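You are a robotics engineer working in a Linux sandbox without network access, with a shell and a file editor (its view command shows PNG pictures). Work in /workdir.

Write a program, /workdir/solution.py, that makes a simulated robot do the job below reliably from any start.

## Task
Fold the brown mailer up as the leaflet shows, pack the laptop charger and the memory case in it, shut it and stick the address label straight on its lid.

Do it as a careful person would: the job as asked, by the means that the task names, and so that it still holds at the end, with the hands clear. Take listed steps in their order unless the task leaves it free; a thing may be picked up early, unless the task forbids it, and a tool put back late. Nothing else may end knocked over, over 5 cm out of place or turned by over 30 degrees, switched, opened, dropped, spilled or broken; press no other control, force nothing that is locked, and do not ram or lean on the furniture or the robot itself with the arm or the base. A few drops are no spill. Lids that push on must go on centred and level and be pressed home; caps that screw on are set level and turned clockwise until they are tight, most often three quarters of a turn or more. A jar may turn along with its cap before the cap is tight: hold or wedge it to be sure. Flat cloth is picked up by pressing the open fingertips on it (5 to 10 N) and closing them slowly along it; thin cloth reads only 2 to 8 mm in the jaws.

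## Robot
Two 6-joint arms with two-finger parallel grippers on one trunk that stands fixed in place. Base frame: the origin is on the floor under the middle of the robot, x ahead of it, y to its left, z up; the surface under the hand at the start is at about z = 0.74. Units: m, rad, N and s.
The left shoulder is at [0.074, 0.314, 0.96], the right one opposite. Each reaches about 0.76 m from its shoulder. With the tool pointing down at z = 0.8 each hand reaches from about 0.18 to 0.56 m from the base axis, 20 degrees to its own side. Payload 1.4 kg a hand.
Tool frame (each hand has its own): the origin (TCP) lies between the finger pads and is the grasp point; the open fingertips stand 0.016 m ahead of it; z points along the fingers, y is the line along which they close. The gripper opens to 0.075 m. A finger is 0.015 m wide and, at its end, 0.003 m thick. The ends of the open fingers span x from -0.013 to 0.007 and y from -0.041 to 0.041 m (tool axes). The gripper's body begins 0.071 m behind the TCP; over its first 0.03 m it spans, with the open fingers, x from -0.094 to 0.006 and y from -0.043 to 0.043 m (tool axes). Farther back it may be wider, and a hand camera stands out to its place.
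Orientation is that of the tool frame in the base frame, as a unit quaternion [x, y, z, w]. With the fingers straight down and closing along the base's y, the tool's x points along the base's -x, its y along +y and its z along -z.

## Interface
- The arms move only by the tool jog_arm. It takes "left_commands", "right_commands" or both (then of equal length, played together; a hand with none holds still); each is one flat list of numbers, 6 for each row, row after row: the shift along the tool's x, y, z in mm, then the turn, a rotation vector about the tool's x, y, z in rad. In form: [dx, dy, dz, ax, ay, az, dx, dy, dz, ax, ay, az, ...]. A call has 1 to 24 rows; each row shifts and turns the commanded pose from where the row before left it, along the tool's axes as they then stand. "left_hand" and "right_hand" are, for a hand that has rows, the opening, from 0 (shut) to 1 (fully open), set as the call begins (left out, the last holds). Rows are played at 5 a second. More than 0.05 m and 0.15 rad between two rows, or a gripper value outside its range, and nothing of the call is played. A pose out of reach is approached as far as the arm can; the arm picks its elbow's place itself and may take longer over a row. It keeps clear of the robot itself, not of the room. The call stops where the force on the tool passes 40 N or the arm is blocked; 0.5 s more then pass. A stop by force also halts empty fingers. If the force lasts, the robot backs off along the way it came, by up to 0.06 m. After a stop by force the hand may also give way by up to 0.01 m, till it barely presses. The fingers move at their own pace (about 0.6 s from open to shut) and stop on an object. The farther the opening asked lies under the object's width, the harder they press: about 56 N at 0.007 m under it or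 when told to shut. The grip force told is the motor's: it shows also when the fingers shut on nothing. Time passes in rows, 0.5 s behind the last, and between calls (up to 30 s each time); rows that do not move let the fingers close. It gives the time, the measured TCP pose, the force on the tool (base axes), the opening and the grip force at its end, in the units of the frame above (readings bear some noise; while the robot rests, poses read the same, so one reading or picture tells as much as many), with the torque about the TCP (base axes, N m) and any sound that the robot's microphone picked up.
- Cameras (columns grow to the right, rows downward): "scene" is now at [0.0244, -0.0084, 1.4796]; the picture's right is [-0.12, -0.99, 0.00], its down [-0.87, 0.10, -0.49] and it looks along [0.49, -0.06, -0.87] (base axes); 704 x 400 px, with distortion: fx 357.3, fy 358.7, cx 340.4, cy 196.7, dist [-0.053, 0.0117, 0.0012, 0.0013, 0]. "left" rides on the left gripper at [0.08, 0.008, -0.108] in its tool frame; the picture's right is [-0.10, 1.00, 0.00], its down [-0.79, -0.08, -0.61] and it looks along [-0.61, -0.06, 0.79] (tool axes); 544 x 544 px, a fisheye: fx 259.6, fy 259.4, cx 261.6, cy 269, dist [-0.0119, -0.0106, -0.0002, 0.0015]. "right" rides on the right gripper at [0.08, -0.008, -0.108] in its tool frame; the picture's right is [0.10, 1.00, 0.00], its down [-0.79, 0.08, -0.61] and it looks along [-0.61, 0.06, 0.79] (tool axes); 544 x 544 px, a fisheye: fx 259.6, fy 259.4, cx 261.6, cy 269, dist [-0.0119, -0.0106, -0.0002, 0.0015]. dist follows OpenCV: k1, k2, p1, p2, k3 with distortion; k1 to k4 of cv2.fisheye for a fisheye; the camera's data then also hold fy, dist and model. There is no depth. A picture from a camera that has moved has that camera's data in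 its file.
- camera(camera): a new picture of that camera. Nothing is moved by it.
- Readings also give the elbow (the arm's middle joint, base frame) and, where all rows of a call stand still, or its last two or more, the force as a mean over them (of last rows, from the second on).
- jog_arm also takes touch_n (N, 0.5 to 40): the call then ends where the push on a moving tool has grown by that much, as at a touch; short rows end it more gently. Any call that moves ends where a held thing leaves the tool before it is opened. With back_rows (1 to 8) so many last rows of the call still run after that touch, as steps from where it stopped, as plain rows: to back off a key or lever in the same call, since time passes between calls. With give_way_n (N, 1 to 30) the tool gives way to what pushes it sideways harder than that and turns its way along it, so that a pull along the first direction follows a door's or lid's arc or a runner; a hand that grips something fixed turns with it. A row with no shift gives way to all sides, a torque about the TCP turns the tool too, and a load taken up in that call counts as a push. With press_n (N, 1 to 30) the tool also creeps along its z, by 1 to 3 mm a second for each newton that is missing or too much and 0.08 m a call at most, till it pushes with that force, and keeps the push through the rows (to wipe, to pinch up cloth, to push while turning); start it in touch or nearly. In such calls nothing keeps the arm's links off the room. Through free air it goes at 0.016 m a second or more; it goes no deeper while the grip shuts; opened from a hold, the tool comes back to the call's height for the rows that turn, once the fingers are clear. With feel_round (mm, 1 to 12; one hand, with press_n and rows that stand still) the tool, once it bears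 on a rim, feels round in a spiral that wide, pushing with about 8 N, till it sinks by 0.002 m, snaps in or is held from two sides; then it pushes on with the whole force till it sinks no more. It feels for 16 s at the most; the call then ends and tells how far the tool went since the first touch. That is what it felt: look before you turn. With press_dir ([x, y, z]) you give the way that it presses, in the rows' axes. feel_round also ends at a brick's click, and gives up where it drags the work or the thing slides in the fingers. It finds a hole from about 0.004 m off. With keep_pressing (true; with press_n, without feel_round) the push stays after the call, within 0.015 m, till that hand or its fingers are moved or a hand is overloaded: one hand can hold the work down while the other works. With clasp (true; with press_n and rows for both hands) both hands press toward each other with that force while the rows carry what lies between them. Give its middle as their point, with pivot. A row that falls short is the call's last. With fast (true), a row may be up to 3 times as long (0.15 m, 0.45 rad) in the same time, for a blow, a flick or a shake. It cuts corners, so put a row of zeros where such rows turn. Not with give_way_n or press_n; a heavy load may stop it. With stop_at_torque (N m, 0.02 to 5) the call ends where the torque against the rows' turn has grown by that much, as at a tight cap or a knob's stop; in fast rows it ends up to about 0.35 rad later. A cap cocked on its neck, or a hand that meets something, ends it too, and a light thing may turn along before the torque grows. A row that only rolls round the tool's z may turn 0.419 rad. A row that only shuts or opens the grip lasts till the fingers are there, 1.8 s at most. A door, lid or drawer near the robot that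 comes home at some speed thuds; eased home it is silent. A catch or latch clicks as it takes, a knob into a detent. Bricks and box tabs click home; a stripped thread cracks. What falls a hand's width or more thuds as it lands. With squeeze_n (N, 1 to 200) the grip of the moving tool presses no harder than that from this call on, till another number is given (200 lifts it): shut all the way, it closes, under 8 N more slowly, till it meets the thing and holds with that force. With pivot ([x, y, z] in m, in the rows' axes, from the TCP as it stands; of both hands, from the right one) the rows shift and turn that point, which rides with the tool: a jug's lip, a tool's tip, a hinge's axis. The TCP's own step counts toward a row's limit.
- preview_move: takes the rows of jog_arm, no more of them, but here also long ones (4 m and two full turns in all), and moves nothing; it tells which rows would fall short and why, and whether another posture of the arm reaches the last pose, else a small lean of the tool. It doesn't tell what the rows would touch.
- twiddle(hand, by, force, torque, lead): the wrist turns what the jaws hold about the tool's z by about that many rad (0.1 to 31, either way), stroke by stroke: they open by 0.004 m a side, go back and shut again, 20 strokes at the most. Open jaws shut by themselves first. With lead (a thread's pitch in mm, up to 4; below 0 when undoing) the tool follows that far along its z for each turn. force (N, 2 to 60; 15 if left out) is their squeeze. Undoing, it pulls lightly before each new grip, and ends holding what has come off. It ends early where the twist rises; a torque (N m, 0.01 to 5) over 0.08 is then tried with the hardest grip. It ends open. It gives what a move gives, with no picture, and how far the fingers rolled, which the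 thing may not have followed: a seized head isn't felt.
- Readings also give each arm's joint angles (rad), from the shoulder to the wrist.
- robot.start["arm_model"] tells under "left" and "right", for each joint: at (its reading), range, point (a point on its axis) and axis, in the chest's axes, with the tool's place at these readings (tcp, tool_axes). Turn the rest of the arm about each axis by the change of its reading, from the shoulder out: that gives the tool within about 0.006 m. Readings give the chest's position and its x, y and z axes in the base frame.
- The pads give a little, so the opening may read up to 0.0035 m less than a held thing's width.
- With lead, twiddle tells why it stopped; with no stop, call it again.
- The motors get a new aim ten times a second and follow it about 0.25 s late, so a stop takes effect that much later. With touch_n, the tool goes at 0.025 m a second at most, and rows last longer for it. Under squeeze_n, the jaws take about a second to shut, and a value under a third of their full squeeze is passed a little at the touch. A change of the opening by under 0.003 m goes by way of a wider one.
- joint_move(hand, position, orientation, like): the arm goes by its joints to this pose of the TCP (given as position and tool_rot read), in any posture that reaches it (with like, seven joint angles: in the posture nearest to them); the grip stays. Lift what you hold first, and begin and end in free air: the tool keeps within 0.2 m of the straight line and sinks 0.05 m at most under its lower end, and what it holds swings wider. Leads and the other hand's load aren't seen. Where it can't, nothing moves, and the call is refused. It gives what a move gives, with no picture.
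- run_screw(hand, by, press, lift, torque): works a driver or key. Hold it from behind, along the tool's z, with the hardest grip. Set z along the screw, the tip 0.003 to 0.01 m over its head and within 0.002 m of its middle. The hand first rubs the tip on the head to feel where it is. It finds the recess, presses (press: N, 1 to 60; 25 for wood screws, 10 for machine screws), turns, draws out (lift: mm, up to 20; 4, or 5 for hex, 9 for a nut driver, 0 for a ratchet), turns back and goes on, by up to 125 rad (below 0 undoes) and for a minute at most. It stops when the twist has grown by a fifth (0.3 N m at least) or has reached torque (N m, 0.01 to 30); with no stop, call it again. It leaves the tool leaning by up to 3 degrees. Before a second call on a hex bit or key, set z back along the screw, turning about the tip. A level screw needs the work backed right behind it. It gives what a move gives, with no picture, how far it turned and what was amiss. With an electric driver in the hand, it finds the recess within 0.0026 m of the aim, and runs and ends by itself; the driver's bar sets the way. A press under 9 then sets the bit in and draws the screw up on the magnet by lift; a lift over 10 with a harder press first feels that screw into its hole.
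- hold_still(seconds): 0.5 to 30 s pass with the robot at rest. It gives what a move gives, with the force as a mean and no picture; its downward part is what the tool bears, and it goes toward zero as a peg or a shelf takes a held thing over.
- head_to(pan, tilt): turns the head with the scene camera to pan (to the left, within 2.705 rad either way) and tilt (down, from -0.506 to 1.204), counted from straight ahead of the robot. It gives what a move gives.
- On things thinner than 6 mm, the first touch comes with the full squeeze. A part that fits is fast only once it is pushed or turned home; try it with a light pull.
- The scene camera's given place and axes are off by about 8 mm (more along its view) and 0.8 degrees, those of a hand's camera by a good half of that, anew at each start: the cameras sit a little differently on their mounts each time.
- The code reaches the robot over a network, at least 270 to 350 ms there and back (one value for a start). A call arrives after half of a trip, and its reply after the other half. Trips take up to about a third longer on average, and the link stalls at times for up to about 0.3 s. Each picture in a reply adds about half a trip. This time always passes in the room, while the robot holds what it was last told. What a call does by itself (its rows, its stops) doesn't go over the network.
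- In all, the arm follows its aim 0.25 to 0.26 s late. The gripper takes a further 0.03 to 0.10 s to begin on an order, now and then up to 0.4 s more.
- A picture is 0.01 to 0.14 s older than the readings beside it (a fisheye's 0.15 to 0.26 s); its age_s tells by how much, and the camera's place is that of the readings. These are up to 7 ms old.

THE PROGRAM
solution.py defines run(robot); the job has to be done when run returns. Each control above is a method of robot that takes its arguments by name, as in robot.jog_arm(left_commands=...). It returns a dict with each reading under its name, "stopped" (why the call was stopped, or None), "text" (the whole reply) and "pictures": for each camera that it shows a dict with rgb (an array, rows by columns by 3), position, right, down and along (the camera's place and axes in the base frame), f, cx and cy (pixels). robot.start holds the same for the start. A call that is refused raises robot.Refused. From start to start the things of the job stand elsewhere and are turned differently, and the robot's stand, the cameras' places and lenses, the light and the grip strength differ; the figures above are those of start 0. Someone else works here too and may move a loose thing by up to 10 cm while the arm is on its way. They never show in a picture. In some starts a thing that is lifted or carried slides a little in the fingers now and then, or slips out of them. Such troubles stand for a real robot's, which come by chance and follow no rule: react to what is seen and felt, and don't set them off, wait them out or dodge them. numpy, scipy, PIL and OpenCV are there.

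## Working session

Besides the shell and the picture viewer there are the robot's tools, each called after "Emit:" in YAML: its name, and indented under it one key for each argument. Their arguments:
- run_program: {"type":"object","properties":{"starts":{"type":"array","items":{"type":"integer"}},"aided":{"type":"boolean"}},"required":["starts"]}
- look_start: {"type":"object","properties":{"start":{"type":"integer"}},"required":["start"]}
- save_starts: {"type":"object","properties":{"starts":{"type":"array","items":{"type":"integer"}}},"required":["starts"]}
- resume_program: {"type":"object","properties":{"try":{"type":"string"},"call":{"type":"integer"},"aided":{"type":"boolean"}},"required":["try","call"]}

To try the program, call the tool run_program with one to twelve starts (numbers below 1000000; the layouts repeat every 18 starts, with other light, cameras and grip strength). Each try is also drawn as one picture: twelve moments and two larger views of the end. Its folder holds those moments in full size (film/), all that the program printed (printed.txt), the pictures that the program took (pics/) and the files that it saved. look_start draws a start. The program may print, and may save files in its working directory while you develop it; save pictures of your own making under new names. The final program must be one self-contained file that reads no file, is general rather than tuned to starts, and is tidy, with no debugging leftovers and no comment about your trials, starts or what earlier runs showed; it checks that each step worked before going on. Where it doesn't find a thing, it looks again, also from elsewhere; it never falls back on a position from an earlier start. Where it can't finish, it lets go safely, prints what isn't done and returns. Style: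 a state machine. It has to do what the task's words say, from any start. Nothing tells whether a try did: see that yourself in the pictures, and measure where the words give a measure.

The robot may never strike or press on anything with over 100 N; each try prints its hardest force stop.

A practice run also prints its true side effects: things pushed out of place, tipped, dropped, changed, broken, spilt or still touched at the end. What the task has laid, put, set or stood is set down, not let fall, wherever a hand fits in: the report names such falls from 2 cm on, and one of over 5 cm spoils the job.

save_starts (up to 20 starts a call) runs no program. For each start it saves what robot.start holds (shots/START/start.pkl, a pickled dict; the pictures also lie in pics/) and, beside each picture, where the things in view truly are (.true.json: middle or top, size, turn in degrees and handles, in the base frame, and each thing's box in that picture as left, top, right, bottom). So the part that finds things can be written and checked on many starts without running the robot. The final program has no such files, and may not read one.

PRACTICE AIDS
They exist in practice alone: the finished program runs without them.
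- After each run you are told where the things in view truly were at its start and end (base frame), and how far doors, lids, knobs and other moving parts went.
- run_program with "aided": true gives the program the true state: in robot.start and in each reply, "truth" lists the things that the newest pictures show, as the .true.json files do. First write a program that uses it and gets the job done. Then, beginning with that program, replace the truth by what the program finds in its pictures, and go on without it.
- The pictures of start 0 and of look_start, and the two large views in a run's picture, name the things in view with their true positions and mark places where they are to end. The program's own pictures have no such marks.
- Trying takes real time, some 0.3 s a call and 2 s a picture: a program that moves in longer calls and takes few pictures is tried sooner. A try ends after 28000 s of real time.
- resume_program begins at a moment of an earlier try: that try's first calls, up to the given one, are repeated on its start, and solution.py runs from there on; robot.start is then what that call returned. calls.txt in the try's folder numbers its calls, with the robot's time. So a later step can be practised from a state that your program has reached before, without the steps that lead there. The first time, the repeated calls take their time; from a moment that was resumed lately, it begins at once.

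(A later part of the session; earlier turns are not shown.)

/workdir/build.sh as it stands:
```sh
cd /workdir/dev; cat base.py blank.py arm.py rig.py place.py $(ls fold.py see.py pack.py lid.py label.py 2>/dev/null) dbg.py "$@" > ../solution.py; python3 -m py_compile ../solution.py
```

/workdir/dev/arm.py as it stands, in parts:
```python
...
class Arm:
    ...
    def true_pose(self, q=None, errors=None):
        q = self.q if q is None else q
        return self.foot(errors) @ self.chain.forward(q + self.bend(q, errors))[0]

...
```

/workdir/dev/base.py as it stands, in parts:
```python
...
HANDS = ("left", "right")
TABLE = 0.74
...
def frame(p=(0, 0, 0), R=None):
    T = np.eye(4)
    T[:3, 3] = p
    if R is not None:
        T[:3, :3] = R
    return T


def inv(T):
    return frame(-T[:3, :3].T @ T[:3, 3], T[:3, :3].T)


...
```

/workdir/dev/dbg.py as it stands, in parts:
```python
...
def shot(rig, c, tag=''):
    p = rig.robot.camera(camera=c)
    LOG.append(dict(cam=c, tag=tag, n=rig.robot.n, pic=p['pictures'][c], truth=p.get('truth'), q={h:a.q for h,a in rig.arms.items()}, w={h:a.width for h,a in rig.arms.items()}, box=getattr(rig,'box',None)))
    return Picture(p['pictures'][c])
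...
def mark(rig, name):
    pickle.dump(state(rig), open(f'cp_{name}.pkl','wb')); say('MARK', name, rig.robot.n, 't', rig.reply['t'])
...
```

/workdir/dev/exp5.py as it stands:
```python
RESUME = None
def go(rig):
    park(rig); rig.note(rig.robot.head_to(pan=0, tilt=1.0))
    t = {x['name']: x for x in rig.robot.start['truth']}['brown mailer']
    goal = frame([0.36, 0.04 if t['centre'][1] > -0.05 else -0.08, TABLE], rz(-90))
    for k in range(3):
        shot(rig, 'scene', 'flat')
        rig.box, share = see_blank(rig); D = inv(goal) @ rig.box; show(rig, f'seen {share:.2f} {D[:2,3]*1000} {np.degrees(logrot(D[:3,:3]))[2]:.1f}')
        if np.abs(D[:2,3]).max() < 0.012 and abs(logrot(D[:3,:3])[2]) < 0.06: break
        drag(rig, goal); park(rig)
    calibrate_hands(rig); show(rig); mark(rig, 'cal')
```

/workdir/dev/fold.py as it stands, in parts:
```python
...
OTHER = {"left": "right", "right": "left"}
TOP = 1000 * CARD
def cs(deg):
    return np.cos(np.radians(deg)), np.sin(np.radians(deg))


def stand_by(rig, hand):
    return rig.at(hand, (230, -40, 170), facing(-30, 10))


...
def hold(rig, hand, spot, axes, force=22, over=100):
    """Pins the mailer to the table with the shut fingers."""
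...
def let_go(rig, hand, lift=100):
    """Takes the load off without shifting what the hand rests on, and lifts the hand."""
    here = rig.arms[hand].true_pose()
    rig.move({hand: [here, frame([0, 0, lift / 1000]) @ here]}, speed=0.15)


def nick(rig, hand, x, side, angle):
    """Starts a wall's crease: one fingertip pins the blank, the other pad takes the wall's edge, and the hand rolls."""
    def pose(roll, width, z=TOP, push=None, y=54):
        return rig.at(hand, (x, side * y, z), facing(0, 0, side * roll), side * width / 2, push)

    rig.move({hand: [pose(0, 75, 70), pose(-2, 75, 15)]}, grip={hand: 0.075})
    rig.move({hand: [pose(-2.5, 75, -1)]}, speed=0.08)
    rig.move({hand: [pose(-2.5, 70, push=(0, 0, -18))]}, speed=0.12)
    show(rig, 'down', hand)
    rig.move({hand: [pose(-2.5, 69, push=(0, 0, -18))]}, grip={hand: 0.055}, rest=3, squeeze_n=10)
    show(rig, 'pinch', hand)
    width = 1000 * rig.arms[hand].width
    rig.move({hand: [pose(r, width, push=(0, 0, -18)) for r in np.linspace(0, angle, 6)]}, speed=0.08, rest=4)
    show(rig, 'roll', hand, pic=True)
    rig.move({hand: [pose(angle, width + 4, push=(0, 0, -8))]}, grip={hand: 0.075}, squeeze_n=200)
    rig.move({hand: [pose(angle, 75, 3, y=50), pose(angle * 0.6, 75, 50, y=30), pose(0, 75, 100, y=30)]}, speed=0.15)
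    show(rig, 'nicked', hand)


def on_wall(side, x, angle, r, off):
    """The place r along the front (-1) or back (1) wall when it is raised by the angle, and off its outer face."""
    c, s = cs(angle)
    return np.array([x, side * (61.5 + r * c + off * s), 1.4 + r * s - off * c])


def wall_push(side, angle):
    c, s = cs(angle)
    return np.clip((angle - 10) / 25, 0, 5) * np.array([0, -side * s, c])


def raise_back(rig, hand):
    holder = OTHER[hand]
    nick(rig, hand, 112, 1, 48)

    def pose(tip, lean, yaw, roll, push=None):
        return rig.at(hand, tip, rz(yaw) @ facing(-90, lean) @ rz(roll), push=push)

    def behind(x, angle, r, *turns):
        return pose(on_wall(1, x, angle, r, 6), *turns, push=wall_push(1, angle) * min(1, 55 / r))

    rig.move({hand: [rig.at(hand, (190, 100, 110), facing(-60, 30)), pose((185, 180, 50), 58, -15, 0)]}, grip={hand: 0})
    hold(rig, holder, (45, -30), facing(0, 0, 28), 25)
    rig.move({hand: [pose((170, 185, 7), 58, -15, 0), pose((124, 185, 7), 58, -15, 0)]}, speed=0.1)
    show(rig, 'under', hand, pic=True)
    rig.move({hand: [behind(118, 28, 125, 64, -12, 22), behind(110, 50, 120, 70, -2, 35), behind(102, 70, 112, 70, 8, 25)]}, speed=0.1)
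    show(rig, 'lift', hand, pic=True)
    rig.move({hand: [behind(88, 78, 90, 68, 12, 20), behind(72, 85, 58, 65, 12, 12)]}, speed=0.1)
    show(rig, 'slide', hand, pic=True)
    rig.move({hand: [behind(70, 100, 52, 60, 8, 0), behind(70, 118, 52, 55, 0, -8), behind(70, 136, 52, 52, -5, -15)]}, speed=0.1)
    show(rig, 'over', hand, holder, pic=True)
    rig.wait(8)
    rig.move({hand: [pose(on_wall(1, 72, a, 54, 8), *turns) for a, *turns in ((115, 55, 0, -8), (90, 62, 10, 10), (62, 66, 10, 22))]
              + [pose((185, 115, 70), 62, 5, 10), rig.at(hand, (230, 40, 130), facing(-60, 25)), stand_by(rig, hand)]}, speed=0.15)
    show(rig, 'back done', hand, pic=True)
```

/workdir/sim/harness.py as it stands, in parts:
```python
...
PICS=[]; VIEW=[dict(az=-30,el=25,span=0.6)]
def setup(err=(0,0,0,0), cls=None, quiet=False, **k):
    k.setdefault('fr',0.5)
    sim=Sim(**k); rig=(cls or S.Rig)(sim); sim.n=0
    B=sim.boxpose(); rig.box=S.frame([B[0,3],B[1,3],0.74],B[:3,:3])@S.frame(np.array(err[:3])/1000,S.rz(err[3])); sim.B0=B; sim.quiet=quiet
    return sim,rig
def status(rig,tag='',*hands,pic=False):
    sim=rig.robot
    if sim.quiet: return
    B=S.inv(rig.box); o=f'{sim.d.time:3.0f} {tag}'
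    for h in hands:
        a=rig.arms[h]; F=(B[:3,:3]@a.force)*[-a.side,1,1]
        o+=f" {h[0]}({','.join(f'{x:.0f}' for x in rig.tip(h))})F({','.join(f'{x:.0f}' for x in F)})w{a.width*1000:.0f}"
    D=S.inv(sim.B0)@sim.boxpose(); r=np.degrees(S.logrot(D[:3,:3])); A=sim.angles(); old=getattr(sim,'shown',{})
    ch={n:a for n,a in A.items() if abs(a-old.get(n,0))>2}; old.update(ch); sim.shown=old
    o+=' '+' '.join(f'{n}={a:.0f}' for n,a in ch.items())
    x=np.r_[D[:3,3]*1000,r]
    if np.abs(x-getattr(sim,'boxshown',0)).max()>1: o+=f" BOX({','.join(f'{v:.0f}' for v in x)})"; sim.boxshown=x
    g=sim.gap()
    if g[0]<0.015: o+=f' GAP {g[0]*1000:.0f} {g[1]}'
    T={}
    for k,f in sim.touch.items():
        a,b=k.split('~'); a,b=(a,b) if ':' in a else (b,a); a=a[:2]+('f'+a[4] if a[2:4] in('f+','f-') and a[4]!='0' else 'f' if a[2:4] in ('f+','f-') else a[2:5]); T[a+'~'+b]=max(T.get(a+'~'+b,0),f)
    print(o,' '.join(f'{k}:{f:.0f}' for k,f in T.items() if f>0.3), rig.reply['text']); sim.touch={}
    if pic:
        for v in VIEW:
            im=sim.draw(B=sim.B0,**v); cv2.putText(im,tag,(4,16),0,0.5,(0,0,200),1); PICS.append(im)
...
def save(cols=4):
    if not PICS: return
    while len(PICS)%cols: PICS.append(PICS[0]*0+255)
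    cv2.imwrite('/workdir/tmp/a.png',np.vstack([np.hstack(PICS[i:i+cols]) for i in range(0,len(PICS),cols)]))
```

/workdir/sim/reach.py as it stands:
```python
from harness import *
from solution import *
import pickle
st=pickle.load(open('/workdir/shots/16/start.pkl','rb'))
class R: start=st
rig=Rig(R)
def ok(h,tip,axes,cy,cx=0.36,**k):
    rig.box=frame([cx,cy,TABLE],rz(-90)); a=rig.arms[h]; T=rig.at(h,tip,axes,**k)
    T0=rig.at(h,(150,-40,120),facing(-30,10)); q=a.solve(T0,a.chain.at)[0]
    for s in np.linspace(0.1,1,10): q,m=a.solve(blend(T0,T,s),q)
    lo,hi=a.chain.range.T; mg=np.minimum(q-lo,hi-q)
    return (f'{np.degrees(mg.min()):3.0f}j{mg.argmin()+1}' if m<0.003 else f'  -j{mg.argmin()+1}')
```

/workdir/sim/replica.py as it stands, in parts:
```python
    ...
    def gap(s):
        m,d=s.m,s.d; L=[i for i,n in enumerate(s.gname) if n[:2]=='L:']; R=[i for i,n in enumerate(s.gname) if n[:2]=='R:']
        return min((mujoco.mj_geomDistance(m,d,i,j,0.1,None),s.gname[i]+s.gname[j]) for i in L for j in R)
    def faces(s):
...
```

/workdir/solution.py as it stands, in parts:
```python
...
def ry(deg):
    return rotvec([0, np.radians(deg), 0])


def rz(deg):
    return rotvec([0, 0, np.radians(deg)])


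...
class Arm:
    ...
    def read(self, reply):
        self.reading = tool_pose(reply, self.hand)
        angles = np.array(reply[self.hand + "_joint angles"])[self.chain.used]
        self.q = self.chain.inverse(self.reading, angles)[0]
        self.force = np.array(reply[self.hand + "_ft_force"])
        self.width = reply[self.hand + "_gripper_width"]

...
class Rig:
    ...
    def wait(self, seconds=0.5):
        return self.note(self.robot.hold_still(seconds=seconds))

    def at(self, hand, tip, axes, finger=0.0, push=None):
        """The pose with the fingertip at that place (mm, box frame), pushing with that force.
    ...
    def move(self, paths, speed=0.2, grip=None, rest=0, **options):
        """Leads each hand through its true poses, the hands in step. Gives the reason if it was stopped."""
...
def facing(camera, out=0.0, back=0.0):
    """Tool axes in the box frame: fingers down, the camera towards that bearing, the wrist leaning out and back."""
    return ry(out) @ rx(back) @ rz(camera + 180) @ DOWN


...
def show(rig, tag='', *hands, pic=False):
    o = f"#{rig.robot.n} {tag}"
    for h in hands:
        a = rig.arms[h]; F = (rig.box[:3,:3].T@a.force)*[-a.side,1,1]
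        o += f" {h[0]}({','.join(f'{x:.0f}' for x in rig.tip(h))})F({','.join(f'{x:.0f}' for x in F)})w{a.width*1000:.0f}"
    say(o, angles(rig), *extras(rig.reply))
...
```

```bash
cd /workdir; python3 - <<'E'
s=open('dev/fold.py').read()
s=s.replace("behind(70, 136, 52, 52, -5, -15)]}, speed=0.1)","behind(70, 144, 52, 52, -5, -15)]}, speed=0.1)")
s=s.replace('''    show(rig, 'back done', hand, pic=True)
''','''    let_go(rig, holder, 120)
    rig.move({holder: [stand_by(rig, holder)]})
    show(rig, 'back done', hand, pic=True)
''')
s+='''

def raise_front(rig, hand):
    holder = OTHER[hand]
    nick(rig, hand, 50, -1, 38)
    axes = facing(0, 15, 4)

    def pad(angle, push=None):
        tip = on_wall(-1, 55, angle, 63, 1.4) - [0, 0, 10] if angle <= 90 else on_wall(-1, 55, angle, 53, 1.4)
        return rig.at(hand, tip, axes, 25, push)

    rig.move({hand: [rig.at(hand, (55, -100, 90), axes, 25), rig.at(hand, (55, -133, 60), axes, 25)]}, grip={hand: 0.05})
    hold(rig, holder, (40, 0), facing(-90, 30, 20), 25, 130)
    rig.move({hand: [rig.at(hand, (55, -133, 5), axes, 25)]}, speed=0.1)
    show(rig, 'before', hand, pic=True)
    rig.move({hand: [pad(a, (0, 4, 1)) for a in (15, 30, 45, 60, 75, 90)]}, speed=0.08)
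    show(rig, 'upright', hand, pic=True)
    rig.move({hand: [pad(a, wall_push(-1, a)) for a in (105, 120, 132, 144)]}, speed=0.08)
    show(rig, 'over', hand, holder, pic=True)
    rig.wait(8)
    rig.move({hand: [pad(a) for a in (120, 100, 80, 60)] + [rig.at(hand, (70, -95, 90), axes, 25), stand_by(rig, hand)]}, speed=0.15)
    let_go(rig, holder, 130)
    show(rig, 'front done', hand, pic=True)


def hold_middle(rig, hand):
    hold(rig, hand, (15, 0), facing(-90, 18, 18), 22, 120)


def turn_ears(rig, hand):
    def behind(side, angle, axes, force=0.0, off=5, r=45):
        (c, s), (cw, sw) = cs(angle), cs(84)
        inward = np.array([0, -side * sw, cw])
        along, across = c * np.array([1, 0, 0]) + s * inward, c * inward - s * np.array([1, 0, 0])
        return rig.at(hand, on_wall(side, 95, 84, 20, 0) + r * along - off * across, axes, push=force * across)

    back = [(0, -90, 38, 0), (30, -90, 36, 8), (60, -95, 32, 18), (90, -100, 26, 26), (120, -105, 20, 31), (145, -108, 18, 33), (165, -108, 18, 33)]
    rig.move({hand: [rig.at(hand, (215, 60, 110), facing(-80, 30)), behind(1, 0, facing(-90, 38), off=22, r=85),
                     behind(1, 0, facing(-90, 38), off=22)]}, grip={hand: 0})
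    show(rig, 'behind', hand, pic=True)
    rig.move({hand: [behind(1, a, facing(*turns), a / 70) for a, *turns in back]}, speed=0.1, rest=5)
    show(rig, 'back ear', hand, pic=True)
    rig.move({hand: [behind(1, a, facing(*turns)) for a, *turns in back[-2:1:-1]] + [rig.at(hand, (150, 0, 90), facing(-60, 20, 10))]}, speed=0.15)
    front = [(0, 0, 15, 10), (30, -20, 17, 10), (60, -50, 18, 10), (90, -80, 18, 8), (120, -90, 15, 3), (145, -90, 12, 0), (165, -90, 12, 0)]
    rig.move({hand: [rig.at(hand, (150, -85, 90), facing(0, 15, 5)), behind(-1, 0, facing(0, 15, 10), off=22)]})
    show(rig, 'ahead', hand, pic=True)
    rig.move({hand: [behind(-1, a, facing(*turns), a / 70) for a, *turns in front]}, speed=0.1, rest=5)
    show(rig, 'front ear', hand, pic=True)
    rig.move({hand: [behind(-1, a, facing(-90, 15, 8), r=42) for a in (145, 120, 90, 65)] + [rig.at(hand, (150, -20, 100), facing(-90, 12, 8))]}, speed=0.15)
    show(rig, 'ears done', hand)


def roll_side(rig, hand):
    def outer(x, z, push=None, lean=8):
        return rig.at(hand, (x, 0, z), facing(-90, lean, 5), -20, push)

    rig.move({hand: [outer(238, 100), outer(238, 15)]}, grip={hand: 0.04})
    rig.move({hand: [outer(238, -4)]}, speed=0.08)
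    rig.move({hand: [outer(230, -1, (-5, 0, -1))]}, speed=0.05, rest=1)
    show(rig, 'edge', hand, pic=True)
    rig.move({hand: [outer(x, z, (-f, 0, 0.5)) for x, z, f in ((229, 10, 4), (224, 30, 3), (208, 62, 2.5), (185, 88, 2), (155, 108, 2), (125, 118, 2))]}, speed=0.08)
    show(rig, 'lifted', hand, pic=True)
    rig.move({hand: [outer(160, 130), outer(230, 130)]}, speed=0.15)
    show(rig, 'released', hand, pic=True)
'''
open('dev/fold.py','w').write(s)
E
cat > sim/t3.py <<'E'
from harness import *
from solution import *
VIEW[:]=[dict(az=-125,el=30,span=0.55,at=(-30,0,80))]
sim,rig=setup(box=(0.36,0.02,-90),angles=dict(B=80,L=5,lw=8))
try:
    raise_front(rig,'left')
    hold_middle(rig,'right'); turn_ears(rig,'left'); roll_side(rig,'left')
finally: save(4)
E
./build.sh exp5.py; cd sim; python3 t3.py 2>&1 | tail -25
```

```text
  7 down l(50,-91,1)F(1,-2,20)w75 B=79 L=5 lw=8 L:f~table:16 L:f~base:8 
  9 pinch l(49,-91,1)F(2,-4,19)w70  BOX(-0,-1,-0,0,-0,0) L:f~table:11 L:f~base:17 L:pad~F:13 
 12 roll l(49,-86,23)F(2,-7,18)w59 F=41 B=67 L=-2 BOX(0,0,-0,0,-0,0) L:f~table:3 L:f~base:19 L:pad~F:16 L:f~F:14 L:j5~L:1 
 16 nicked l(50,-67,100)F(-2,3,0)w75 F=15 B=79 L=5 BOX(2,13,-0,0,0,1) L:j5~L:2 L:f~F:18 L:pad~F:26 L:f~base:18 
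 24 hold r(37,3,6)F(-0,0,25)w-0  BOX(-1,15,-0,0,0,1) R:f~base:25 
 25 before l(55,-108,8)F(0,1,3)w50 F=9 R:f~base:26 L:f~F:1 
 28 upright l(53,-31,61)F(1,-6,0)w50 F=83 L:f~F:1 R:f~base:26 L:pad~F:3 
 30 over l(51,-13,46)F(4,-12,17)w51 r(37,4,6)F(-1,2,25)w-0 F=102 rfe=-8 L:pad~F:21 R:f~base:27 R:bod~rfe:1 R:bod~F:14 
 37 front done l(230,-40,170)F(-0,-3,-1)w50 F=52 rfe=-0 L:pad~F:12 R:bod~F:7 R:bod~rfe:1 R:f~base:27 
 42 hold r(13,2,5)F(-0,-0,22)w-0  BOX(-2,17,-0,0,0,0) R:f~base:24 
 45 behind l(157,95,19)F(6,5,1)w-0 lbe=-8 R:f~base:24 L:f~lbe:7 
 50 back ear l(58,51,23)F(3,-4,1)w-0 B=66 L=2 lbe=144 lw=47 L:f~lbe:6 R:f~base:24 L:bod~lw:3 
 56 ahead l(141,-97,18)F(1,-3,7)w0 F=18 B=79 L=5 lbe=77 L:bod~lw:1 L:f~lbe:3 R:f~base:27 L:f~lfe:32 
 64 front ear l(51,-56,22)F(-1,3,-0)w-0 F=48 GAP 0 L:f-2R:pad+ L:f~lfe:5 R:f~base:25 L:bod~lw:1 L:f~F:0 
 66 ears done l(149,-20,98)F(-1,-1,-2)w-0 F=50 L:f~F:0 R:f~base:25 L:bod~lw:0 
 71 edge l(211,1,4)F(6,-1,1)w40  R:f~base:25 L:f~table:7 L:pad~li:5 
 74 lifted l(97,-0,124)F(2,-3,-1)w40 lt=5 li=5 GAP 0 L:f-0R:body L:f~table:3 L:pad~li:5 R:f~base:25 L:f~li:3 
 76 released l(209,1,133)F(-1,3,-0)w40  R:f~base:25 
```

```bash
cd /workdir; python3 - <<'E'
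s=open('dev/fold.py').read()
a=s.index("    rig.move({hand: [pose(angle, width + 4"); b=s.index("    show(rig, 'nicked'")
s=s[:a]+'''    rig.move({hand: [pose(r, width, push=(0, 0, -18)) for r in np.linspace(angle, 15, 4)]}, speed=0.12)
    here = rig.arms[hand].true_pose()
    rig.move({hand: [here, frame([0, 0, 0.004]) @ here]}, speed=0.15)
    rig.move({hand: [frame([0, 0, z]) @ here for z in (0.006, 0.008, 0.03, 0.11)]}, grip={hand: 0.075}, squeeze_n=200)
'''+s[b:]
s=s.replace("nick(rig, hand, 50, -1, 38)\n    axes = facing(0, 15, 4)","nick(rig, hand, 50, -1, 38)\n    axes = facing(0, 30, 3)")
s=s.replace("on_wall(-1, 55, angle","on_wall(-1, 76, angle").replace("axes, 25","axes, 37.5").replace("(55, -100, 90)","(76, -110, 90)").replace("(55, -133,","(76, -133,").replace("grip={hand: 0.05})","grip={hand: 0.075})")
s=s.replace("hold(rig, holder, (40, 0), facing(-90, 30, 20), 25, 130)","hold(rig, holder, (45, 18), facing(0, 20), 25, 110)").replace("(70, -95, 90)","(85, -100, 100)")
open('dev/fold.py','w').write(s)
E
./build.sh exp5.py; cd sim; python3 t3.py 2>&1 | tail -25
```

```text
  7 down l(50,-91,1)F(1,-2,20)w75 B=79 L=5 lw=8 L:f~table:16 L:f~base:8 
  9 pinch l(49,-91,1)F(2,-4,19)w70  BOX(-0,-1,-0,0,-0,0) L:f~table:11 L:f~base:17 L:pad~F:13 
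 12 roll l(49,-86,23)F(2,-7,18)w59 F=41 B=67 L=-2 BOX(0,0,-0,0,-0,0) L:f~table:3 L:f~base:19 L:pad~F:16 L:f~F:14 L:j5~L:1 
 18 nicked l(49,-94,121)F(1,-1,-2)w75 F=15 B=79 L=5 L:j5~L:1 L:f~F:18 L:pad~F:16 
 27 hold r(45,18,4)F(0,-0,25)w-0  R:f~base:6 
 28 before l(77,-95,8)F(1,1,2)w75  R:f~base:7 
 32 upright l(76,-24,57)F(-0,-7,-1)w75 F=90 R:f~base:7 L:pad~F:4 
 33 over l(76,16,39)F(2,-7,8)w75 r(45,18,4)F(0,-0,26)w-0 F=140 lfe=-3 rfe=-3 L:pad~F:5 R:f~base:8 L:f~F:9 
 41 front done l(230,-40,170)F(-0,-3,-1)w75 F=74 lfe=-0 rfe=-0 L:f~F:9 R:f~base:8 L:pad~F:3 
 48 hold r(13,2,5)F(-0,-0,22)w-0  BOX(-1,2,-0,-0,0,-0) R:f~base:23 
 51 behind l(142,87,20)F(1,3,0)w0  R:f~base:24 
 56 back ear l(61,56,25)F(4,-4,2)w-0 B=58 L=-2 lbe=155 lw=58 GAP 0 L:pad-R:f-0 R:f~base:24 L:f2~lbe:1 L:f~lbe:2 L:bod~lw:3 
 62 ahead l(140,-85,21)F(1,1,2)w-0 B=79 L=5 lbe=83 L:bod~lw:1 L:f~lbe:2 R:f~base:24 
 69 front ear l(98,-47,26)F(18,1,15)w-0 F=92 B=75 L=2 lfe=86 BOX(6,5,-0,0,-0,-0) R:f~base:31 L:f2~lfe:37 L:f1~lfe:18 L:bod~lw:1 L:f~lfe:8 
 72 ears done l(149,-20,98)F(-1,-1,-2)w-0 F=74 B=79 L=5 lfe=44 L:f2~lfe:29 R:f~base:28 L:bod~lw:1 L:f~lfe:4 L:f1~lfe:0 
 76 edge l(202,-0,4)F(4,-2,1)w40  R:f~base:26 L:f~table:7 L:pad~li:3 
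 80 lifted l(97,-0,124)F(2,-3,-1)w40  L:pad~li:3 R:f~base:26 L:f~li:2 L:f2~lw:0 
 82 released l(209,1,133)F(-1,3,-0)w40  R:f~base:26 
```

```bash
cd /workdir; python3 - <<'E'
s=open('dev/fold.py').read()
a=s.index("    back = [(0, -90, 38, 0)"); b=s.index("    show(rig, 'behind'")
s=s[:a]+'''    back = [(0, -90, 38, 0), (30, -90, 45, 10), (60, -90, 50, 22), (90, -95, 45, 30), (120, -105, 32, 33), (145, -115, 24, 33), (165, -115, 22, 33)]
    rig.move({hand: [rig.at(hand, (190, 70, 120), facing(-80, 30)), rig.at(hand, (162, 92, 70), facing(-90, 38)),
                     behind(1, 0, facing(-90, 38), off=22)]}, grip={hand: 0})
'''+s[b:]
a=s.index("    rig.move({hand: [behind(1, a, facing(*turns)) for"); b=s.index("    show(rig, 'ahead'")
s=s[:a]+'''    rig.move({hand: [behind(1, a, facing(-110, 28, 30)) for a in (145, 120, 90, 65)] + [rig.at(hand, (140, 0, 85), facing(-120, 20, 15))]}, speed=0.15)
    front = [(0, -150, 10, 8), (30, -145, 12, 10), (60, -130, 15, 10), (90, -115, 18, 6), (120, -100, 16, 2), (145, -90, 12, 0), (165, -90, 12, 0)]
    rig.move({hand: [rig.at(hand, (150, -90, 85), facing(-150, 10, 5)), behind(-1, 0, facing(-150, 10, 5), off=24)]})
'''+s[b:]
s=s.replace("rig.move({hand: [outer(238, -4)]}, speed=0.08)\n    rig.move({hand: [outer(230, -1, (-5, 0, -1))]}, speed=0.05, rest=1)",
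"rig.move({hand: [outer(238, -2), outer(238, 0, (0, 0, -7))]}, speed=0.08)\n    rig.move({hand: [outer(230, 0, (-9, 0, -7))]}, speed=0.08, rest=1)")
s=s.replace("((229, 10, 4), (224, 30, 3)","((230, 0, 6), (229, 10, 5), (224, 30, 3.5)").replace("facing(-90, lean, 5), -20","facing(-90, lean, 0), -20")
open('dev/fold.py','w').write(s)
E
sed -i "s/B=80,L=5,lw=8/B=80,L=5,lw=8,F=78/; s/^    raise_front.*//" sim/t3.py; sed -i 's/if g\[0\]<0.015:/if 0<abs(g[0]) and g[0]<0.015:/' sim/harness.py
sed -i 's/return min((mujoco.mj_geomDistance(m,d,i,j,0.1,None),/return min((mujoco.mj_geomDistance(m,d,i,j,0.1,None) or 1,/' sim/replica.py
./build.sh exp5.py; cd sim; python3 t3.py 2>&1 | tail -25
```

```text
  7 hold r(13,2,5)F(-0,-0,22)w-0 F=78 B=79 L=5 lw=8 BOX(-1,1,-0,-0,0,-0) R:f~base:23 
 10 behind l(142,86,19)F(1,2,1)w0  R:f~base:24 
 14 back ear l(58,52,24)F(4,-4,2)w-0 B=68 lbe=160 R:f~base:24 L:f2~lbe:1 R:bod~L:0 L:f~lbe:3 L:bod~lw:3 
 19 ahead l(140,-87,21)F(1,1,2)w0 B=79 lbe=86 L:f~lbe:2 R:f~base:24 L:bod~lw:1 
 25 front ear l(58,-49,21)F(1,5,0)w-0 F=70 lfe=165 R:f~base:24 L:f1~lfe:1 L:f2~lfe:1 L:f~lfe:3 L:j5~T:5 
 27 ears done l(149,-20,98)F(-1,-1,-2)w-0 F=78 lfe=89 L:f~lfe:2 R:f~base:24 
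 32 edge l(210,0,3)F(9,-2,7)w40 lo=3 lt=-3 li=-4 R:f~base:24 L:f~table:9 L:pad~li:4 
 36 lifted l(111,2,121)F(7,-3,-1)w40 lo=0 lt=5 li=4 L:f~table:8 L:pad~li:5 R:f~base:24 L:f~li:3 L:bod~lw:2 L:bod~T:5 
 37 released l(209,1,133)F(-1,3,0)w40  L:bod~T:5 R:f~base:24 
```

```bash
cd /workdir/sim; cat > t4.py <<'E'
from harness import *
from solution import *
VIEW[:]=[dict(az=-90,el=3,span=0.25,at=(-170,0,60),hide=('platform','upper','fore','R:','camera','strut','j4','j5'))]
sim,rig=setup(box=(0.36,0.02,-90),angles=dict(B=80,L=5,lw=8,F=78,lfe=86,lbe=86))
hand='left'
def outer(x, z, push=None, lean=8): return rig.at(hand, (x, 0, z), facing(-90, lean, 0), -20, push)
hold_middle(rig,'right')
rig.move({hand: [outer(238, 100), outer(238, 15)]}, grip={hand: 0.04})
rig.move({hand: [outer(238, -2), outer(238, 0, (0, 0, -7))]}, speed=0.08); status(rig,'down',hand)
rig.move({hand: [outer(230, 0, (-8, 0, -7))]}, speed=0.08, rest=1); status(rig,'edge',hand,pic=True)
for x,z,f in ((230,0,4),(230,4,4),(229,10,4),(226,20,3),(222,35,2)):
    rig.move({hand: [outer(x, z, (-f, 0, 0.5))]}, speed=0.08); status(rig,f'z{z}',hand,pic=z in(0,4,10))
save(4)
E
python3 t4.py
```

```text
  7 hold r(13,2,5)F(-0,-0,22)w-0 F=78 B=79 L=5 lfe=86 lbe=86 lw=8 BOX(-1,1,-0,-0,0,-0) R:f~base:24 
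 10 down l(218,-1,3)F(0,1,9)w40  R:f~base:24 L:f~table:10 
 12 edge l(210,0,3)F(8,-2,7)w40  L:f~table:19 R:f~base:24 L:pad~li:4 
 13 z0 l(210,0,3)F(3,-1,-1)w40 lo=3 lt=-3 li=-3 L:f~table:7 L:pad~li:2 R:f~base:24 
 14 z4 l(210,0,7)F(3,-1,-2)w40 lt=-0 li=-0 L:pad~li:2 R:f~base:24 
 15 z10 l(209,0,13)F(5,-1,-1)w40 lo=0 lt=5 li=5 L:pad~li:4 R:f~base:24 
 16 z20 l(207,0,23)F(4,-1,-1)w40 lt=9 li=9 L:pad~li:4 R:f~base:24 
 17 z35 l(203,0,38)F(3,-1,-1)w40 lo=4 lt=12 li=12 L:pad~li:3 R:f~base:24 L:f~li:2 
```

```bash
cd /workdir/sim; python3 - <<'E'
from reach import *
for back in (0,15):
  for cy in (-0.09,0.0,0.07):
    print(back,cy,' '.join(ok('right',(163,0,3),facing(-90,-r,back),cy,finger=35) for r in (-3,10,20,30,35,40,45)),'|',' '.join(ok('left',(163,0,3),facing(-90,-r,back),cy,finger=35) for r in (-3,10,20,30,35,40,45)))
E
```

```text
0 -0.09  58j4  55j4  51j4  45j4  41j4  37j4  32j4 |  53j4  40j4  29j4  17j4   9j4   1j4   -j4
0 0.0  57j4  49j4  41j4  32j4  27j4  21j4  15j4 |  57j4  49j4  41j4  32j4  27j4  21j4  15j4
0 0.07  54j4  43j4  32j4  20j4  14j4   7j4   -j4 |  58j4  54j4  49j4  42j4  38j4  33j4  28j4
15 -0.09  42j3  43j3  46j3  50j3  50j5  46j5  42j5 |  56j3  59j4  48j4  35j4  28j4  20j4  12j4
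15 0.0  45j3  51j3  57j3  51j4  46j4  40j4  34j4 |  45j3  51j3  58j3  51j4  46j4  40j4  33j4
15 0.07  53j3  62j4  51j4  39j4  32j4  25j4  17j4 |  42j3  44j3  48j3  53j3  50j5  46j5  42j5
```

```bash
cd /workdir; python3 - <<'E'
s=open('dev/fold.py').read()
a=s.index("def nick("); b=s.index("def on_wall")
s=s[:a]+'''def nick(rig, hand, pin, camera, outward, angle):
    """Starts a crease: one fingertip pins the blank, the other pad takes the panel's edge, and the hand rolls.

    outward: the bearing from the pin to the edge.
    """
    finger = np.sign(facing(camera)[:2, 1] @ np.negative(cs(outward)))

    def pose(roll, width, z=TOP, push=None):
        return rig.at(hand, (*pin, z), rz(outward) @ ry(-roll) @ facing(camera - outward), finger * width / 2, push)

    down = (0, 0, -18)
    rig.move({hand: [pose(0, 75, 90), pose(-2, 75, 15)]}, grip={hand: 0.075})
    rig.move({hand: [pose(-2.5, 75, 4), pose(-2.5, 75, -1), pose(-2.5, 73, push=down)]}, speed=0.1)
    show(rig, 'down', hand)
    rig.move({hand: [pose(-2.5, 69, push=down)]}, grip={hand: 0.055}, rest=3, squeeze_n=10)
    show(rig, 'pinch', hand)
    width = 1000 * rig.arms[hand].width
    rig.move({hand: [pose(r, width, push=down) for r in np.linspace(0, angle, 6)]}, speed=0.08, rest=4)
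    show(rig, 'roll', hand, pic=True)
    rig.move({hand: [pose(r, width, push=down) for r in np.linspace(angle, 15, 4)]}, speed=0.12)
    here = rig.arms[hand].true_pose()
    rig.move({hand: [here, frame([0, 0, 0.004]) @ here]}, speed=0.15)
    rig.move({hand: [frame([0, 0, z]) @ here for z in (0.006, 0.008, 0.03, 0.1)]}, grip={hand: 0.075}, squeeze_n=200)
    show(rig, 'nicked', hand)


'''+s[b:]
s=s.replace("nick(rig, hand, 112, 1, 48)","nick(rig, hand, (112, 54), 0, 90, 48)").replace("nick(rig, hand, 50, -1, 38)","nick(rig, hand, (50, -54), 0, -90, 38)")
a=s.index("def roll_side")
s=s[:a]+'''def roll_side(rig, hand):
    def inner(x, z, lean, width=0, push=(0, 0), back=20):
        return rig.at(hand, (x, 0, z), facing(-90, lean, back), width / 2, (push[0], 0, push[1]))

    rig.move({hand: [inner(225, 100, 15), inner(245, 35, 30), inner(240, 5, 35)]}, grip={hand: 0})
    rig.move({hand: [inner(222, 5, 35, push=(-1, 0))]}, speed=0.08)
    show(rig, 'under', hand, pic=True)
    rig.move({hand: [inner(98 + r * c, r * s, 35, push=(-1.5 * s, 1.5 * c)) for (c, s), r in
                     zip(map(cs, (15, 30, 45, 60, 75, 90)), (119, 115, 112, 108, 105, 100))]}, speed=0.1)
    show(rig, 'up', hand, pic=True)
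    rig.move({hand: [inner(85, 92, 35, 50, (-2, -1))]}, grip={hand: 0.05}, speed=0.08, rest=2)
    show(rig, 'open', hand, pic=True)
    rig.move({hand: [inner(70, 80, 33, 50, (-3, -2)), inner(60, 62, 27, 46, (-3, -3))]}, grip={hand: 0.046}, speed=0.06)
    show(rig, 'level', hand, pic=True)
    rig.move({hand: [inner(60, 45, 15, 46, (-1, -4), 15), inner(64, 32, 5, 42, (0, -4), 12)]}, grip={hand: 0.042}, speed=0.06)
    show(rig, 'down', hand, pic=True)
    rig.move({hand: [inner(76, 22, 0, 26, (0, -2), 12)]}, grip={hand: 0.026}, speed=0.06, rest=1)
    show(rig, 'near', hand, pic=True)
    rig.move({hand: [inner(89, 18, 0, 10, back=12)]}, grip={hand: 0.0}, speed=0.06, rest=3, squeeze_n=25)
    show(rig, 'shut', hand, pic=True)
    rig.move({hand: [inner(79, 18, 0, 30, back=12)]}, grip={hand: 0.03}, rest=1, squeeze_n=200)
    rig.move({hand: [inner(79, 100, 0, 30, back=20)]})
    show(rig, 'side done', hand)
'''
open('dev/fold.py','w').write(s)
E
cat > sim/t4.py <<'E'
from harness import *
from solution import *
sim,rig=setup(box=(0.36,0.02,-90)); nick(rig,'left',(163,0),-90,0,38); PICS.clear()
VIEW[:]=[dict(az=-90,el=3,span=0.28,at=(-130,0,70),size=(300,260),hide=('platform','upper','fore','R:','camera','strut','j4','j5','F'))]
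sim,rig=setup(box=(0.36,0.02,-90),angles=dict(B=80,L=5,lw=8,F=78,lfe=86,lbe=86,li=14))
hold_middle(rig,'right')
try: roll_side(rig,'left')
finally: save(4)
E
./build.sh exp5.py; cd sim; python3 t4.py 2>&1 | tail -20
```

```text
  4 down l(201,0,1)F(0,1,19)w75  L:f~table:11 L:f~lt:4 
  6 pinch l(200,0,1)F(3,-3,19)w64  BOX(-3,-1,0,0,-0,-0) L:f~table:27 L:f~lt:9 L:pad~li:7 
 10 roll l(196,0,23)F(6,-2,18)w57 li=41 L:pad~li:15 L:f~lt:19 L:f~li:14 
 15 nicked l(203,0,110)F(0,-1,-2)w75 li=16 L:pad~li:17 L:f~li:18 
  7 hold r(13,2,5)F(-0,-0,22)w-0 F=78 B=79 L=5 lfe=86 lbe=86 li=14 lw=8 BOX(-1,1,-0,-0,0,-0) R:f~base:24 
 10 under l(222,0,5)F(3,2,-1)w-0 lt=3 li=17 R:f~base:24 L:f~li:1 L:f1~li:1 
 13 up l(97,0,102)F(2,-2,1)w-0 lo=71 lt=28 li=31 L:f1~li:1 R:f~base:24 L:f~li:1 
 15 open l(100,1,85)F(1,-1,6)w50 lt=43 L:f~li:2 R:f~base:24 
 17 level l(64,1,82)F(11,-10,24)w46 lfe=128 lbe=128 lo=98 lt=66 li=11 L:f~li:5 R:f~base:25 L:f~lt:27 
 19 down l(62,3,72)F(5,-12,32)w42 lfe=126 lbe=126 lt=68 li=6 L:f~lt:27 R:f~base:26 L:f~li:13 
 20 near l(69,4,69)F(6,-13,35)w26 li=11 L:f~lt:20 L:f~li:14 R:f~base:23 
 22 shut l(77,7,68)F(4,-9,35)w0 L=1 lfe=129 lbe=129 lt=64 li=16 L:f~lt:19 L:f~li:29 R:f~base:24 
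 25 side done l(94,3,101)F(-0,3,-0)w30 L=5 lfe=86 lbe=86 lo=69 lt=44 li=30 L:f~li:34 R:f~base:24 
```

View /workdir/tmp/a.png

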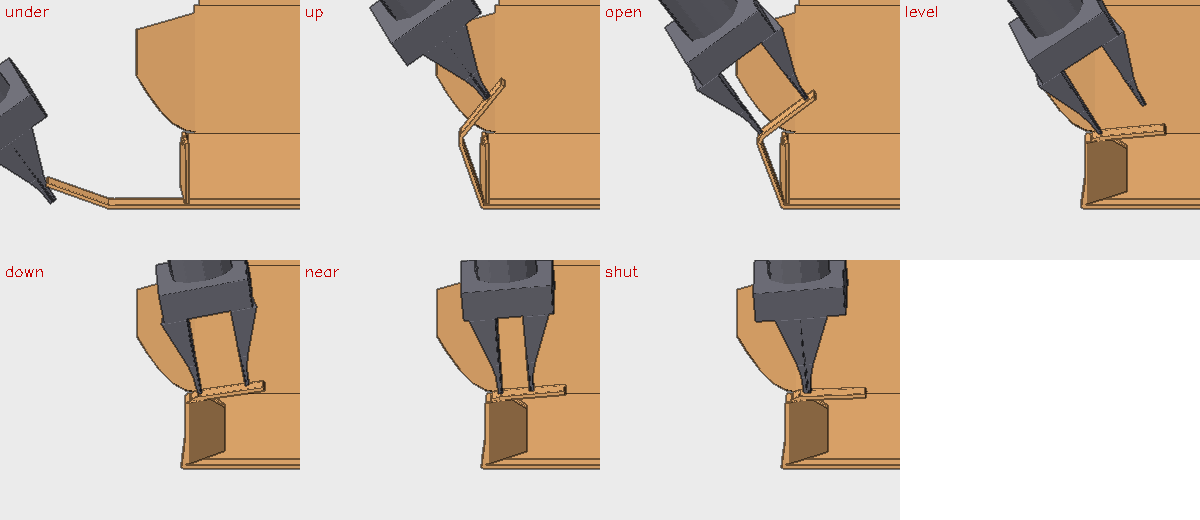

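```bash
cd /workdir; python3 - <<'E'
s=open('dev/fold.py').read()
a=s.index("    rig.move({hand: [inner(85, 92"); b=s.index("    rig.move({hand: [inner(79, 18, 0, 30, back=12)]}")
s=s[:a]+'''    steps = [((92, 98), (150, 52), (-2, 0)), ((72, 86), (128, 44), (-2.5, -1)), ((58, 70), (107, 41), (-3, -2)), ((56, 56), (104, 38), (-2, -3)),
             ((59, 44), (103, 35), (-1, -3)), ((67, 33), (102, 30), (0, -2)), ((78, 26), (101.5, 26), (0, -1))]
    for within, without, push in steps:
        dx, dz = np.subtract(without, within)
        width = np.hypot(dx, dz)
        rig.move({hand: [inner(*within, np.degrees(np.arctan2(-dz, dx)), width, push, 18)]}, grip={hand: width / 1000}, speed=0.05)
        show(rig, 'roll', hand, pic=True)
    rig.move({hand: [inner(90, 24, 0, 10, back=15)]}, grip={hand: 0.0}, speed=0.06, rest=3, squeeze_n=25)
    show(rig, 'shut', hand, pic=True)
'''+s[b:]
s=s.replace("inner(79, 18, 0, 30, back=12)","inner(80, 24, 0, 30, back=15)")
s=s.replace("(145, -115, 24, 33), (165, -115, 22, 33)]","(138, -115, 24, 33), (155, -115, 22, 33)]").replace("(145, -90, 12, 0), (165, -90, 12, 0)]","(138, -90, 12, 0), (150, -90, 12, 0)]").replace("for a in (145, 120, 90, 65)","for a in (135, 115, 90, 65)")
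open('dev/fold.py','w').write(s)
E
sed -i '/nick(rig/d; s/lfe=86,lbe=86/lfe=80,lbe=80/' sim/t4.py
./build.sh exp5.py; cd sim; python3 t4.py 2>&1 | tail -10
```

```text
 13 up l(97,0,102)F(3,-2,1)w-0 lfe=83 lbe=84 lo=70 lt=28 li=31 L:f1~li:1 R:f~base:24 L:f~li:1 
 15 roll l(119,3,79)F(1,1,3)w74 lfe=80 lbe=80 lo=47 lt=13 li=14 L:f~li:3 R:f~base:25 L:pad~li:3 
 16 roll l(103,1,66)F(6,-2,5)w70 lo=56 li=17 L:pad~li:2 R:f~base:24 L:pad~lt:3 L:pad~lo:4 L:bod~li:4 
 18 roll l(93,2,68)F(15,-9,23)w58 lfe=99 lbe=100 lo=92 lt=-9 li=-7 L:bod~li:49 L:pad~lo:14 R:f~base:25 L:pad~lt:18 L:f~lo:3 
 19 roll l(73,2,68)F(9,-8,21)w52 lfe=109 lbe=110 lo=95 lt=-5 li=-4 L:bod~li:22 L:f~lo:5 R:f~base:24 L:pad~lo:4 
 21 roll l(72,3,65)F(7,-9,24)w45 F=74 B=74 lfe=113 lbe=113 lo=97 li=1 L:bod~li:27 L:f~lo:3 L:pad~lo:7 R:f~base:24 
 22 roll l(67,4,62)F(5,-9,24)w35 F=66 B=66 lfe=125 lbe=125 lo=106 li=-6 L:bod~li:33 L:pad~lo:8 R:f~base:24 L:f~lo:2 
 23 roll l(66,5,59)F(3,-9,24)w24 F=59 B=58 lfe=129 lbe=129 lo=113 li=-13 L:bod~li:28 L:pad~lo:8 R:f~base:24 L:f~lo:3 
 25 shut l(72,5,57)F(2,-11,22)w4 F=55 B=54 lo=116 lt=-32 li=1 L:bod~li:25 L:f~lo:16 L:pad~lo:16 R:f~base:24 L:pad~lt:20 L:f2~li:8 L:pad~li:10 
 27 side done l(97,-0,97)F(1,0,-2)w30 F=77 B=79 lfe=87 lbe=87 lo=80 lt=-5 li=17 L:f~lo:16 L:pad~lo:15 L:f2~li:1 L:pad~lt:20 L:pad~li:3 R:f~base:24 L:bod~li:24 
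```

```bash
cd /workdir; python3 - <<'E'
s=open('dev/fold.py').read()
s=s.replace("    steps = [((92, 98), (150, 52), (-2, 0)), ((72, 86), (128, 44), (-2.5, -1)),","    rig.move({hand: [inner(104, 92, 36, 74, (-1, 0))]}, speed=0.1)\n    steps = [((100, 92), (160, 49), (-2, 0)), ((74, 84), (130, 44), (-2.5, -1)),")
open('dev/fold.py','w').write(s)
E
./build.sh exp5.py; cd sim; python3 t4.py 2>&1 | tail -9
```

```text
 16 roll l(126,0,74)F(1,-2,1)w74 lfe=81 lbe=82 lo=63 lt=39 li=35 L:f~li:2 R:f~base:24 
 17 roll l(98,-2,67)F(2,-2,2)w69 lfe=84 lbe=84 lo=72 lt=46 li=41 L:f~li:2 R:f~base:24 
 19 roll l(79,-1,60)F(4,-3,4)w57 lfe=90 lbe=89 lo=88 L:f~li:2 R:f~base:24 L:pad~lo:4 L:f~lo:1 
 20 roll l(79,-0,49)F(4,-3,5)w51 lt=55 li=56 L:pad~lo:5 L:f~li:3 R:f~base:24 L:f~lo:2 
 22 roll l(81,0,42)F(3,-2,5)w45 lt=51 li=75 L:pad~lo:6 L:f~li:3 R:f~base:24 
 23 roll l(84,0,38)F(4,-4,8)w35 lt=47 li=93 L:pad~lo:10 L:f~li:5 R:f~base:24 L:pad~li:5 
 24 roll l(88,0,36)F(6,-5,10)w26 F=80 lt=43 li=109 L:pad~lo:31 L:f~li:12 L:pad~li:14 R:f~base:24 
 26 shut l(90,0,35)F(1,-6,9)w22 L=1 li=114 L:pad~lo:26 L:f~li:9 L:pad~li:14 R:f~base:24 
 28 side done l(94,0,99)F(1,0,-2)w30 F=78 L=5 lfe=80 lbe=80 lo=45 lt=24 li=61 L:bod~lw:0 L:pad~lo:38 L:f~li:14 L:pad~li:31 R:f~base:25 
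```

```bash
cd /workdir; cat >> dev/dbg.py <<'E'
def true_box(rig):
    t = {x['name']: x for x in rig.robot.truth}['brown mailer']
    return frame([t['centre'][0], t['centre'][1], TABLE], rz(t['yaw']))
def cheat(rig, tag=''):
    shot(rig, 'scene', tag)
    if not hasattr(rig, 'off'): rig.off = rig.box @ inv(true_box(rig))
    rig.box = rig.off @ true_box(rig)
E
cat > dev/exp6.py <<'E'
RESUME = '/workdir/runs/018_start16/cp_cal.pkl'
def go(rig):
    L, R = HANDS
    rig.move({h: [stand_by(rig, h)] for h in HANDS}); cheat(rig, 'flat')
    for h in HANDS:
        nick(rig, h, (163, 0), -90, 0, 38); rig.move({h: [stand_by(rig, h)]})
    cheat(rig, 'nicked'); mark(rig, 'strips')
    raise_back(rig, L); cheat(rig, 'back'); mark(rig, 'back')
E
./build.sh exp6.py
```

```text
(no output)
```

Emit:
resume_program:
  try: "018_start16"
  call: 41
  aided: true

```text
start 16: the program ran to its end; ended at 173 s after 40 calls; force stops 0; side effects: none; picture: runs/019_start16/film.png
truly, at the start (base frame, m): brown mailer middle [0.334, -0.023, 0.741], turned -93.0 degrees; laptop charger middle [0.292, 0.352, 0.751], turned -82.0 degrees; brown mailer inside top [0.338, -0.023, 0.743], turned -93.0 degrees; memory case middle [0.493, 0.331, 0.748], turned -21.0 degrees; address label middle [0.476, -0.287, 0.815], turned -76.0 degrees; new keyboard middle [0.41, -0.565, 0.751], turned 0.0 degrees; retaining cap middle [0.431, -0.696, 0.767], turned -90.0 degrees; brown mailer left inner wall middle [0.345, 0.176, 0.741], turned to 0.0 degrees (shut 90.0, open 0.0); brown mailer left front ear middle [0.249, 0.104, 0.741], turned to -0.0 degrees (shut 90.0, open 0.0); brown mailer left wall top middle [0.343, 0.142, 0.741], turned to 0.0 degrees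 (shut 90.0, open 0.0); brown mailer left outer wall middle [0.341, 0.107, 0.741], turned to 0.0 degrees (shut 90.0, open 0.0); label feeder middle [0.501, -0.281, 0.777], turned -76.0 degrees; steel bracket middle [0.475, -0.707, 0.765], turned -90.0 degrees; retaining cap middle [0.519, -0.696, 0.767], turned -90.0 degrees; brown mailer right inner wall middle [0.323, -0.222, 0.741], turned to 0.0 degrees (shut 90.0, open 0.0); brown mailer left back ear middle [0.432, 0.094, 0.741], turned to 0.0 degrees (shut 90.0, open 0.0)
truly, at the end (base frame, m): brown mailer middle [0.34, 0.011, 0.741], turned -91.0 degrees; laptop charger middle [0.292, 0.352, 0.751], turned -82.0 degrees; brown mailer inside top [0.344, 0.011, 0.743], turned -91.0 degrees; memory case middle [0.493, 0.331, 0.748], turned -21.0 degrees; address label middle [0.476, -0.287, 0.815], turned -76.0 degrees; brown mailer left inner wall middle [0.345, 0.21, 0.744], turned to 3.6 degrees (shut 90.0, open 0.0); brown mailer right inner wall middle [0.335, -0.188, 0.742], turned to -0.3 degrees (shut 90.0, open 0.0); brown mailer left wall top middle [0.344, 0.176, 0.742], turned to 0.1 degrees (shut 90.0, open 0.0); brown mailer right wall top middle [0.336, -0.154, 0.742], turned to 0.5 degrees (shut 90.0, open 0.0); brown mailer left outer wall middle [0.343, 0.141, 0.742], turned to 0.0 degrees (shut 90.0, open 0.0); brown mailer right outer wall middle [0.337, -0.119, 0.742], turned to 0.2 degrees (shut 90.0, open 0.0); brown mailer right front ear middle [0.245, -0.109, 0.742], turned to 0.0 degrees (shut 90.0, open 0.0); brown mailer left front ear middle [0.251, 0.136, 0.742], turned to 0.0 degrees (shut 90.0, open 0.0); brown mailer left back ear middle [0.435, 0.131, 0.742], turned to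 0.0 degrees (shut 90.0, open 0.0); brown mailer right back ear middle [0.429, -0.114, 0.742], turned to 0.1 degrees (shut 90.0, open 0.0); label feeder middle [0.501, -0.281, 0.777], turned -76.0 degrees
truly, parts that move: brown mailer left inner wall turns from 90 (shut) to 0 (open) degrees: 0 at the start, 0 to 3.6 on the way, 3.6 at the end; brown mailer left front ear turns from 90 (shut) to 0 (open) degrees: -0 at the start, -0 to -0 on the way, 0 at the end; brown mailer left wall top turns from 90 (shut) to 0 (open) degrees: 0 at the start, -0.7 to 0.5 on the way, 0.1 at the end; brown mailer left outer wall turns from 90 (shut) to 0 (open) degrees: 0 at the start, -0.1 to 0.2 on the way, 0 at the end; brown mailer right inner wall turns from 90 (shut) to 0 (open) degrees: 0 at the start, -0.3 to 0 on the way, -0.3 at the end; brown mailer left back ear turns from 90 (shut) to 0 (open) degrees: 0 at the start, 0 to 0.1 on the way, 0 at the end; brown mailer right wall top turns from 90 (shut) to 0 (open) degrees: 0 at the start, 0 to 0.6 on the way, 0.5 at the end; brown mailer right outer wall turns from 90 (shut) to 0 (open) degrees: 0 at the start, -0.1 to 0.2 on the way, 0.2 at the end
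```

```bash
cd /workdir; cat $(ls -d runs/* | tail -1)/out.txt
```

```text
#45 down l(201,-1,1)F(-1,2,16)w74  |343,17,-92
#46 pinch l(200,-1,1)F(2,2,13)w63  |343,19,-92
#47 roll l(188,-2,19)F(1,2,12)w54 li=4 |343,16,-92
#50 nicked l(196,2,111)F(-2,3,-0)w75 li=4 |343,15,-92
#53 down r(202,0,-0)F(-0,-0,15)w74 li=4 |343,15,-92
#54 pinch r(200,-1,-0)F(-1,2,15)w68 li=4 |343,13,-92
#55 roll r(188,-3,19)F(-1,4,11)w55 li=4 |343,13,-92
#58 nicked r(196,-2,113)F(2,-1,-2)w74 li=4 |343,13,-92
MARK strips 60 t 115.2
#62 down l(109,91,2)F(1,-2,19)w75 li=4 |343,13,-92
#63 pinch l(109,97,2)F(-2,5,15)w55 li=4 |342,12,-92
#64 roll l(110,82,23)F(2,4,12)w54 li=4 |340,11,-92
#67 nicked l(110,95,111)F(-1,-1,-2)w75 li=4 |339,11,-91
#71 hold r(42,-35,-1)F(1,-1,24)w0  |340,11,-91
#72 under l(122,186,5)F(1,7,-4)w0  |340,11,-91
#73 lift l(100,105,105)F(0,4,-1)w0  |340,11,-91
#74 slide l(67,65,55)F(1,5,-2)w0 li=4 |340,11,-91
#75 over l(74,8,19)F(0,3,-2)w0 r(43,-34,-1)F(0,-1,24)w0 li=4 |340,11,-91
#80 back done l(230,-41,170)F(-1,-0,-0)w0 li=4 |340,11,-91
MARK back 81 t 172.1
```

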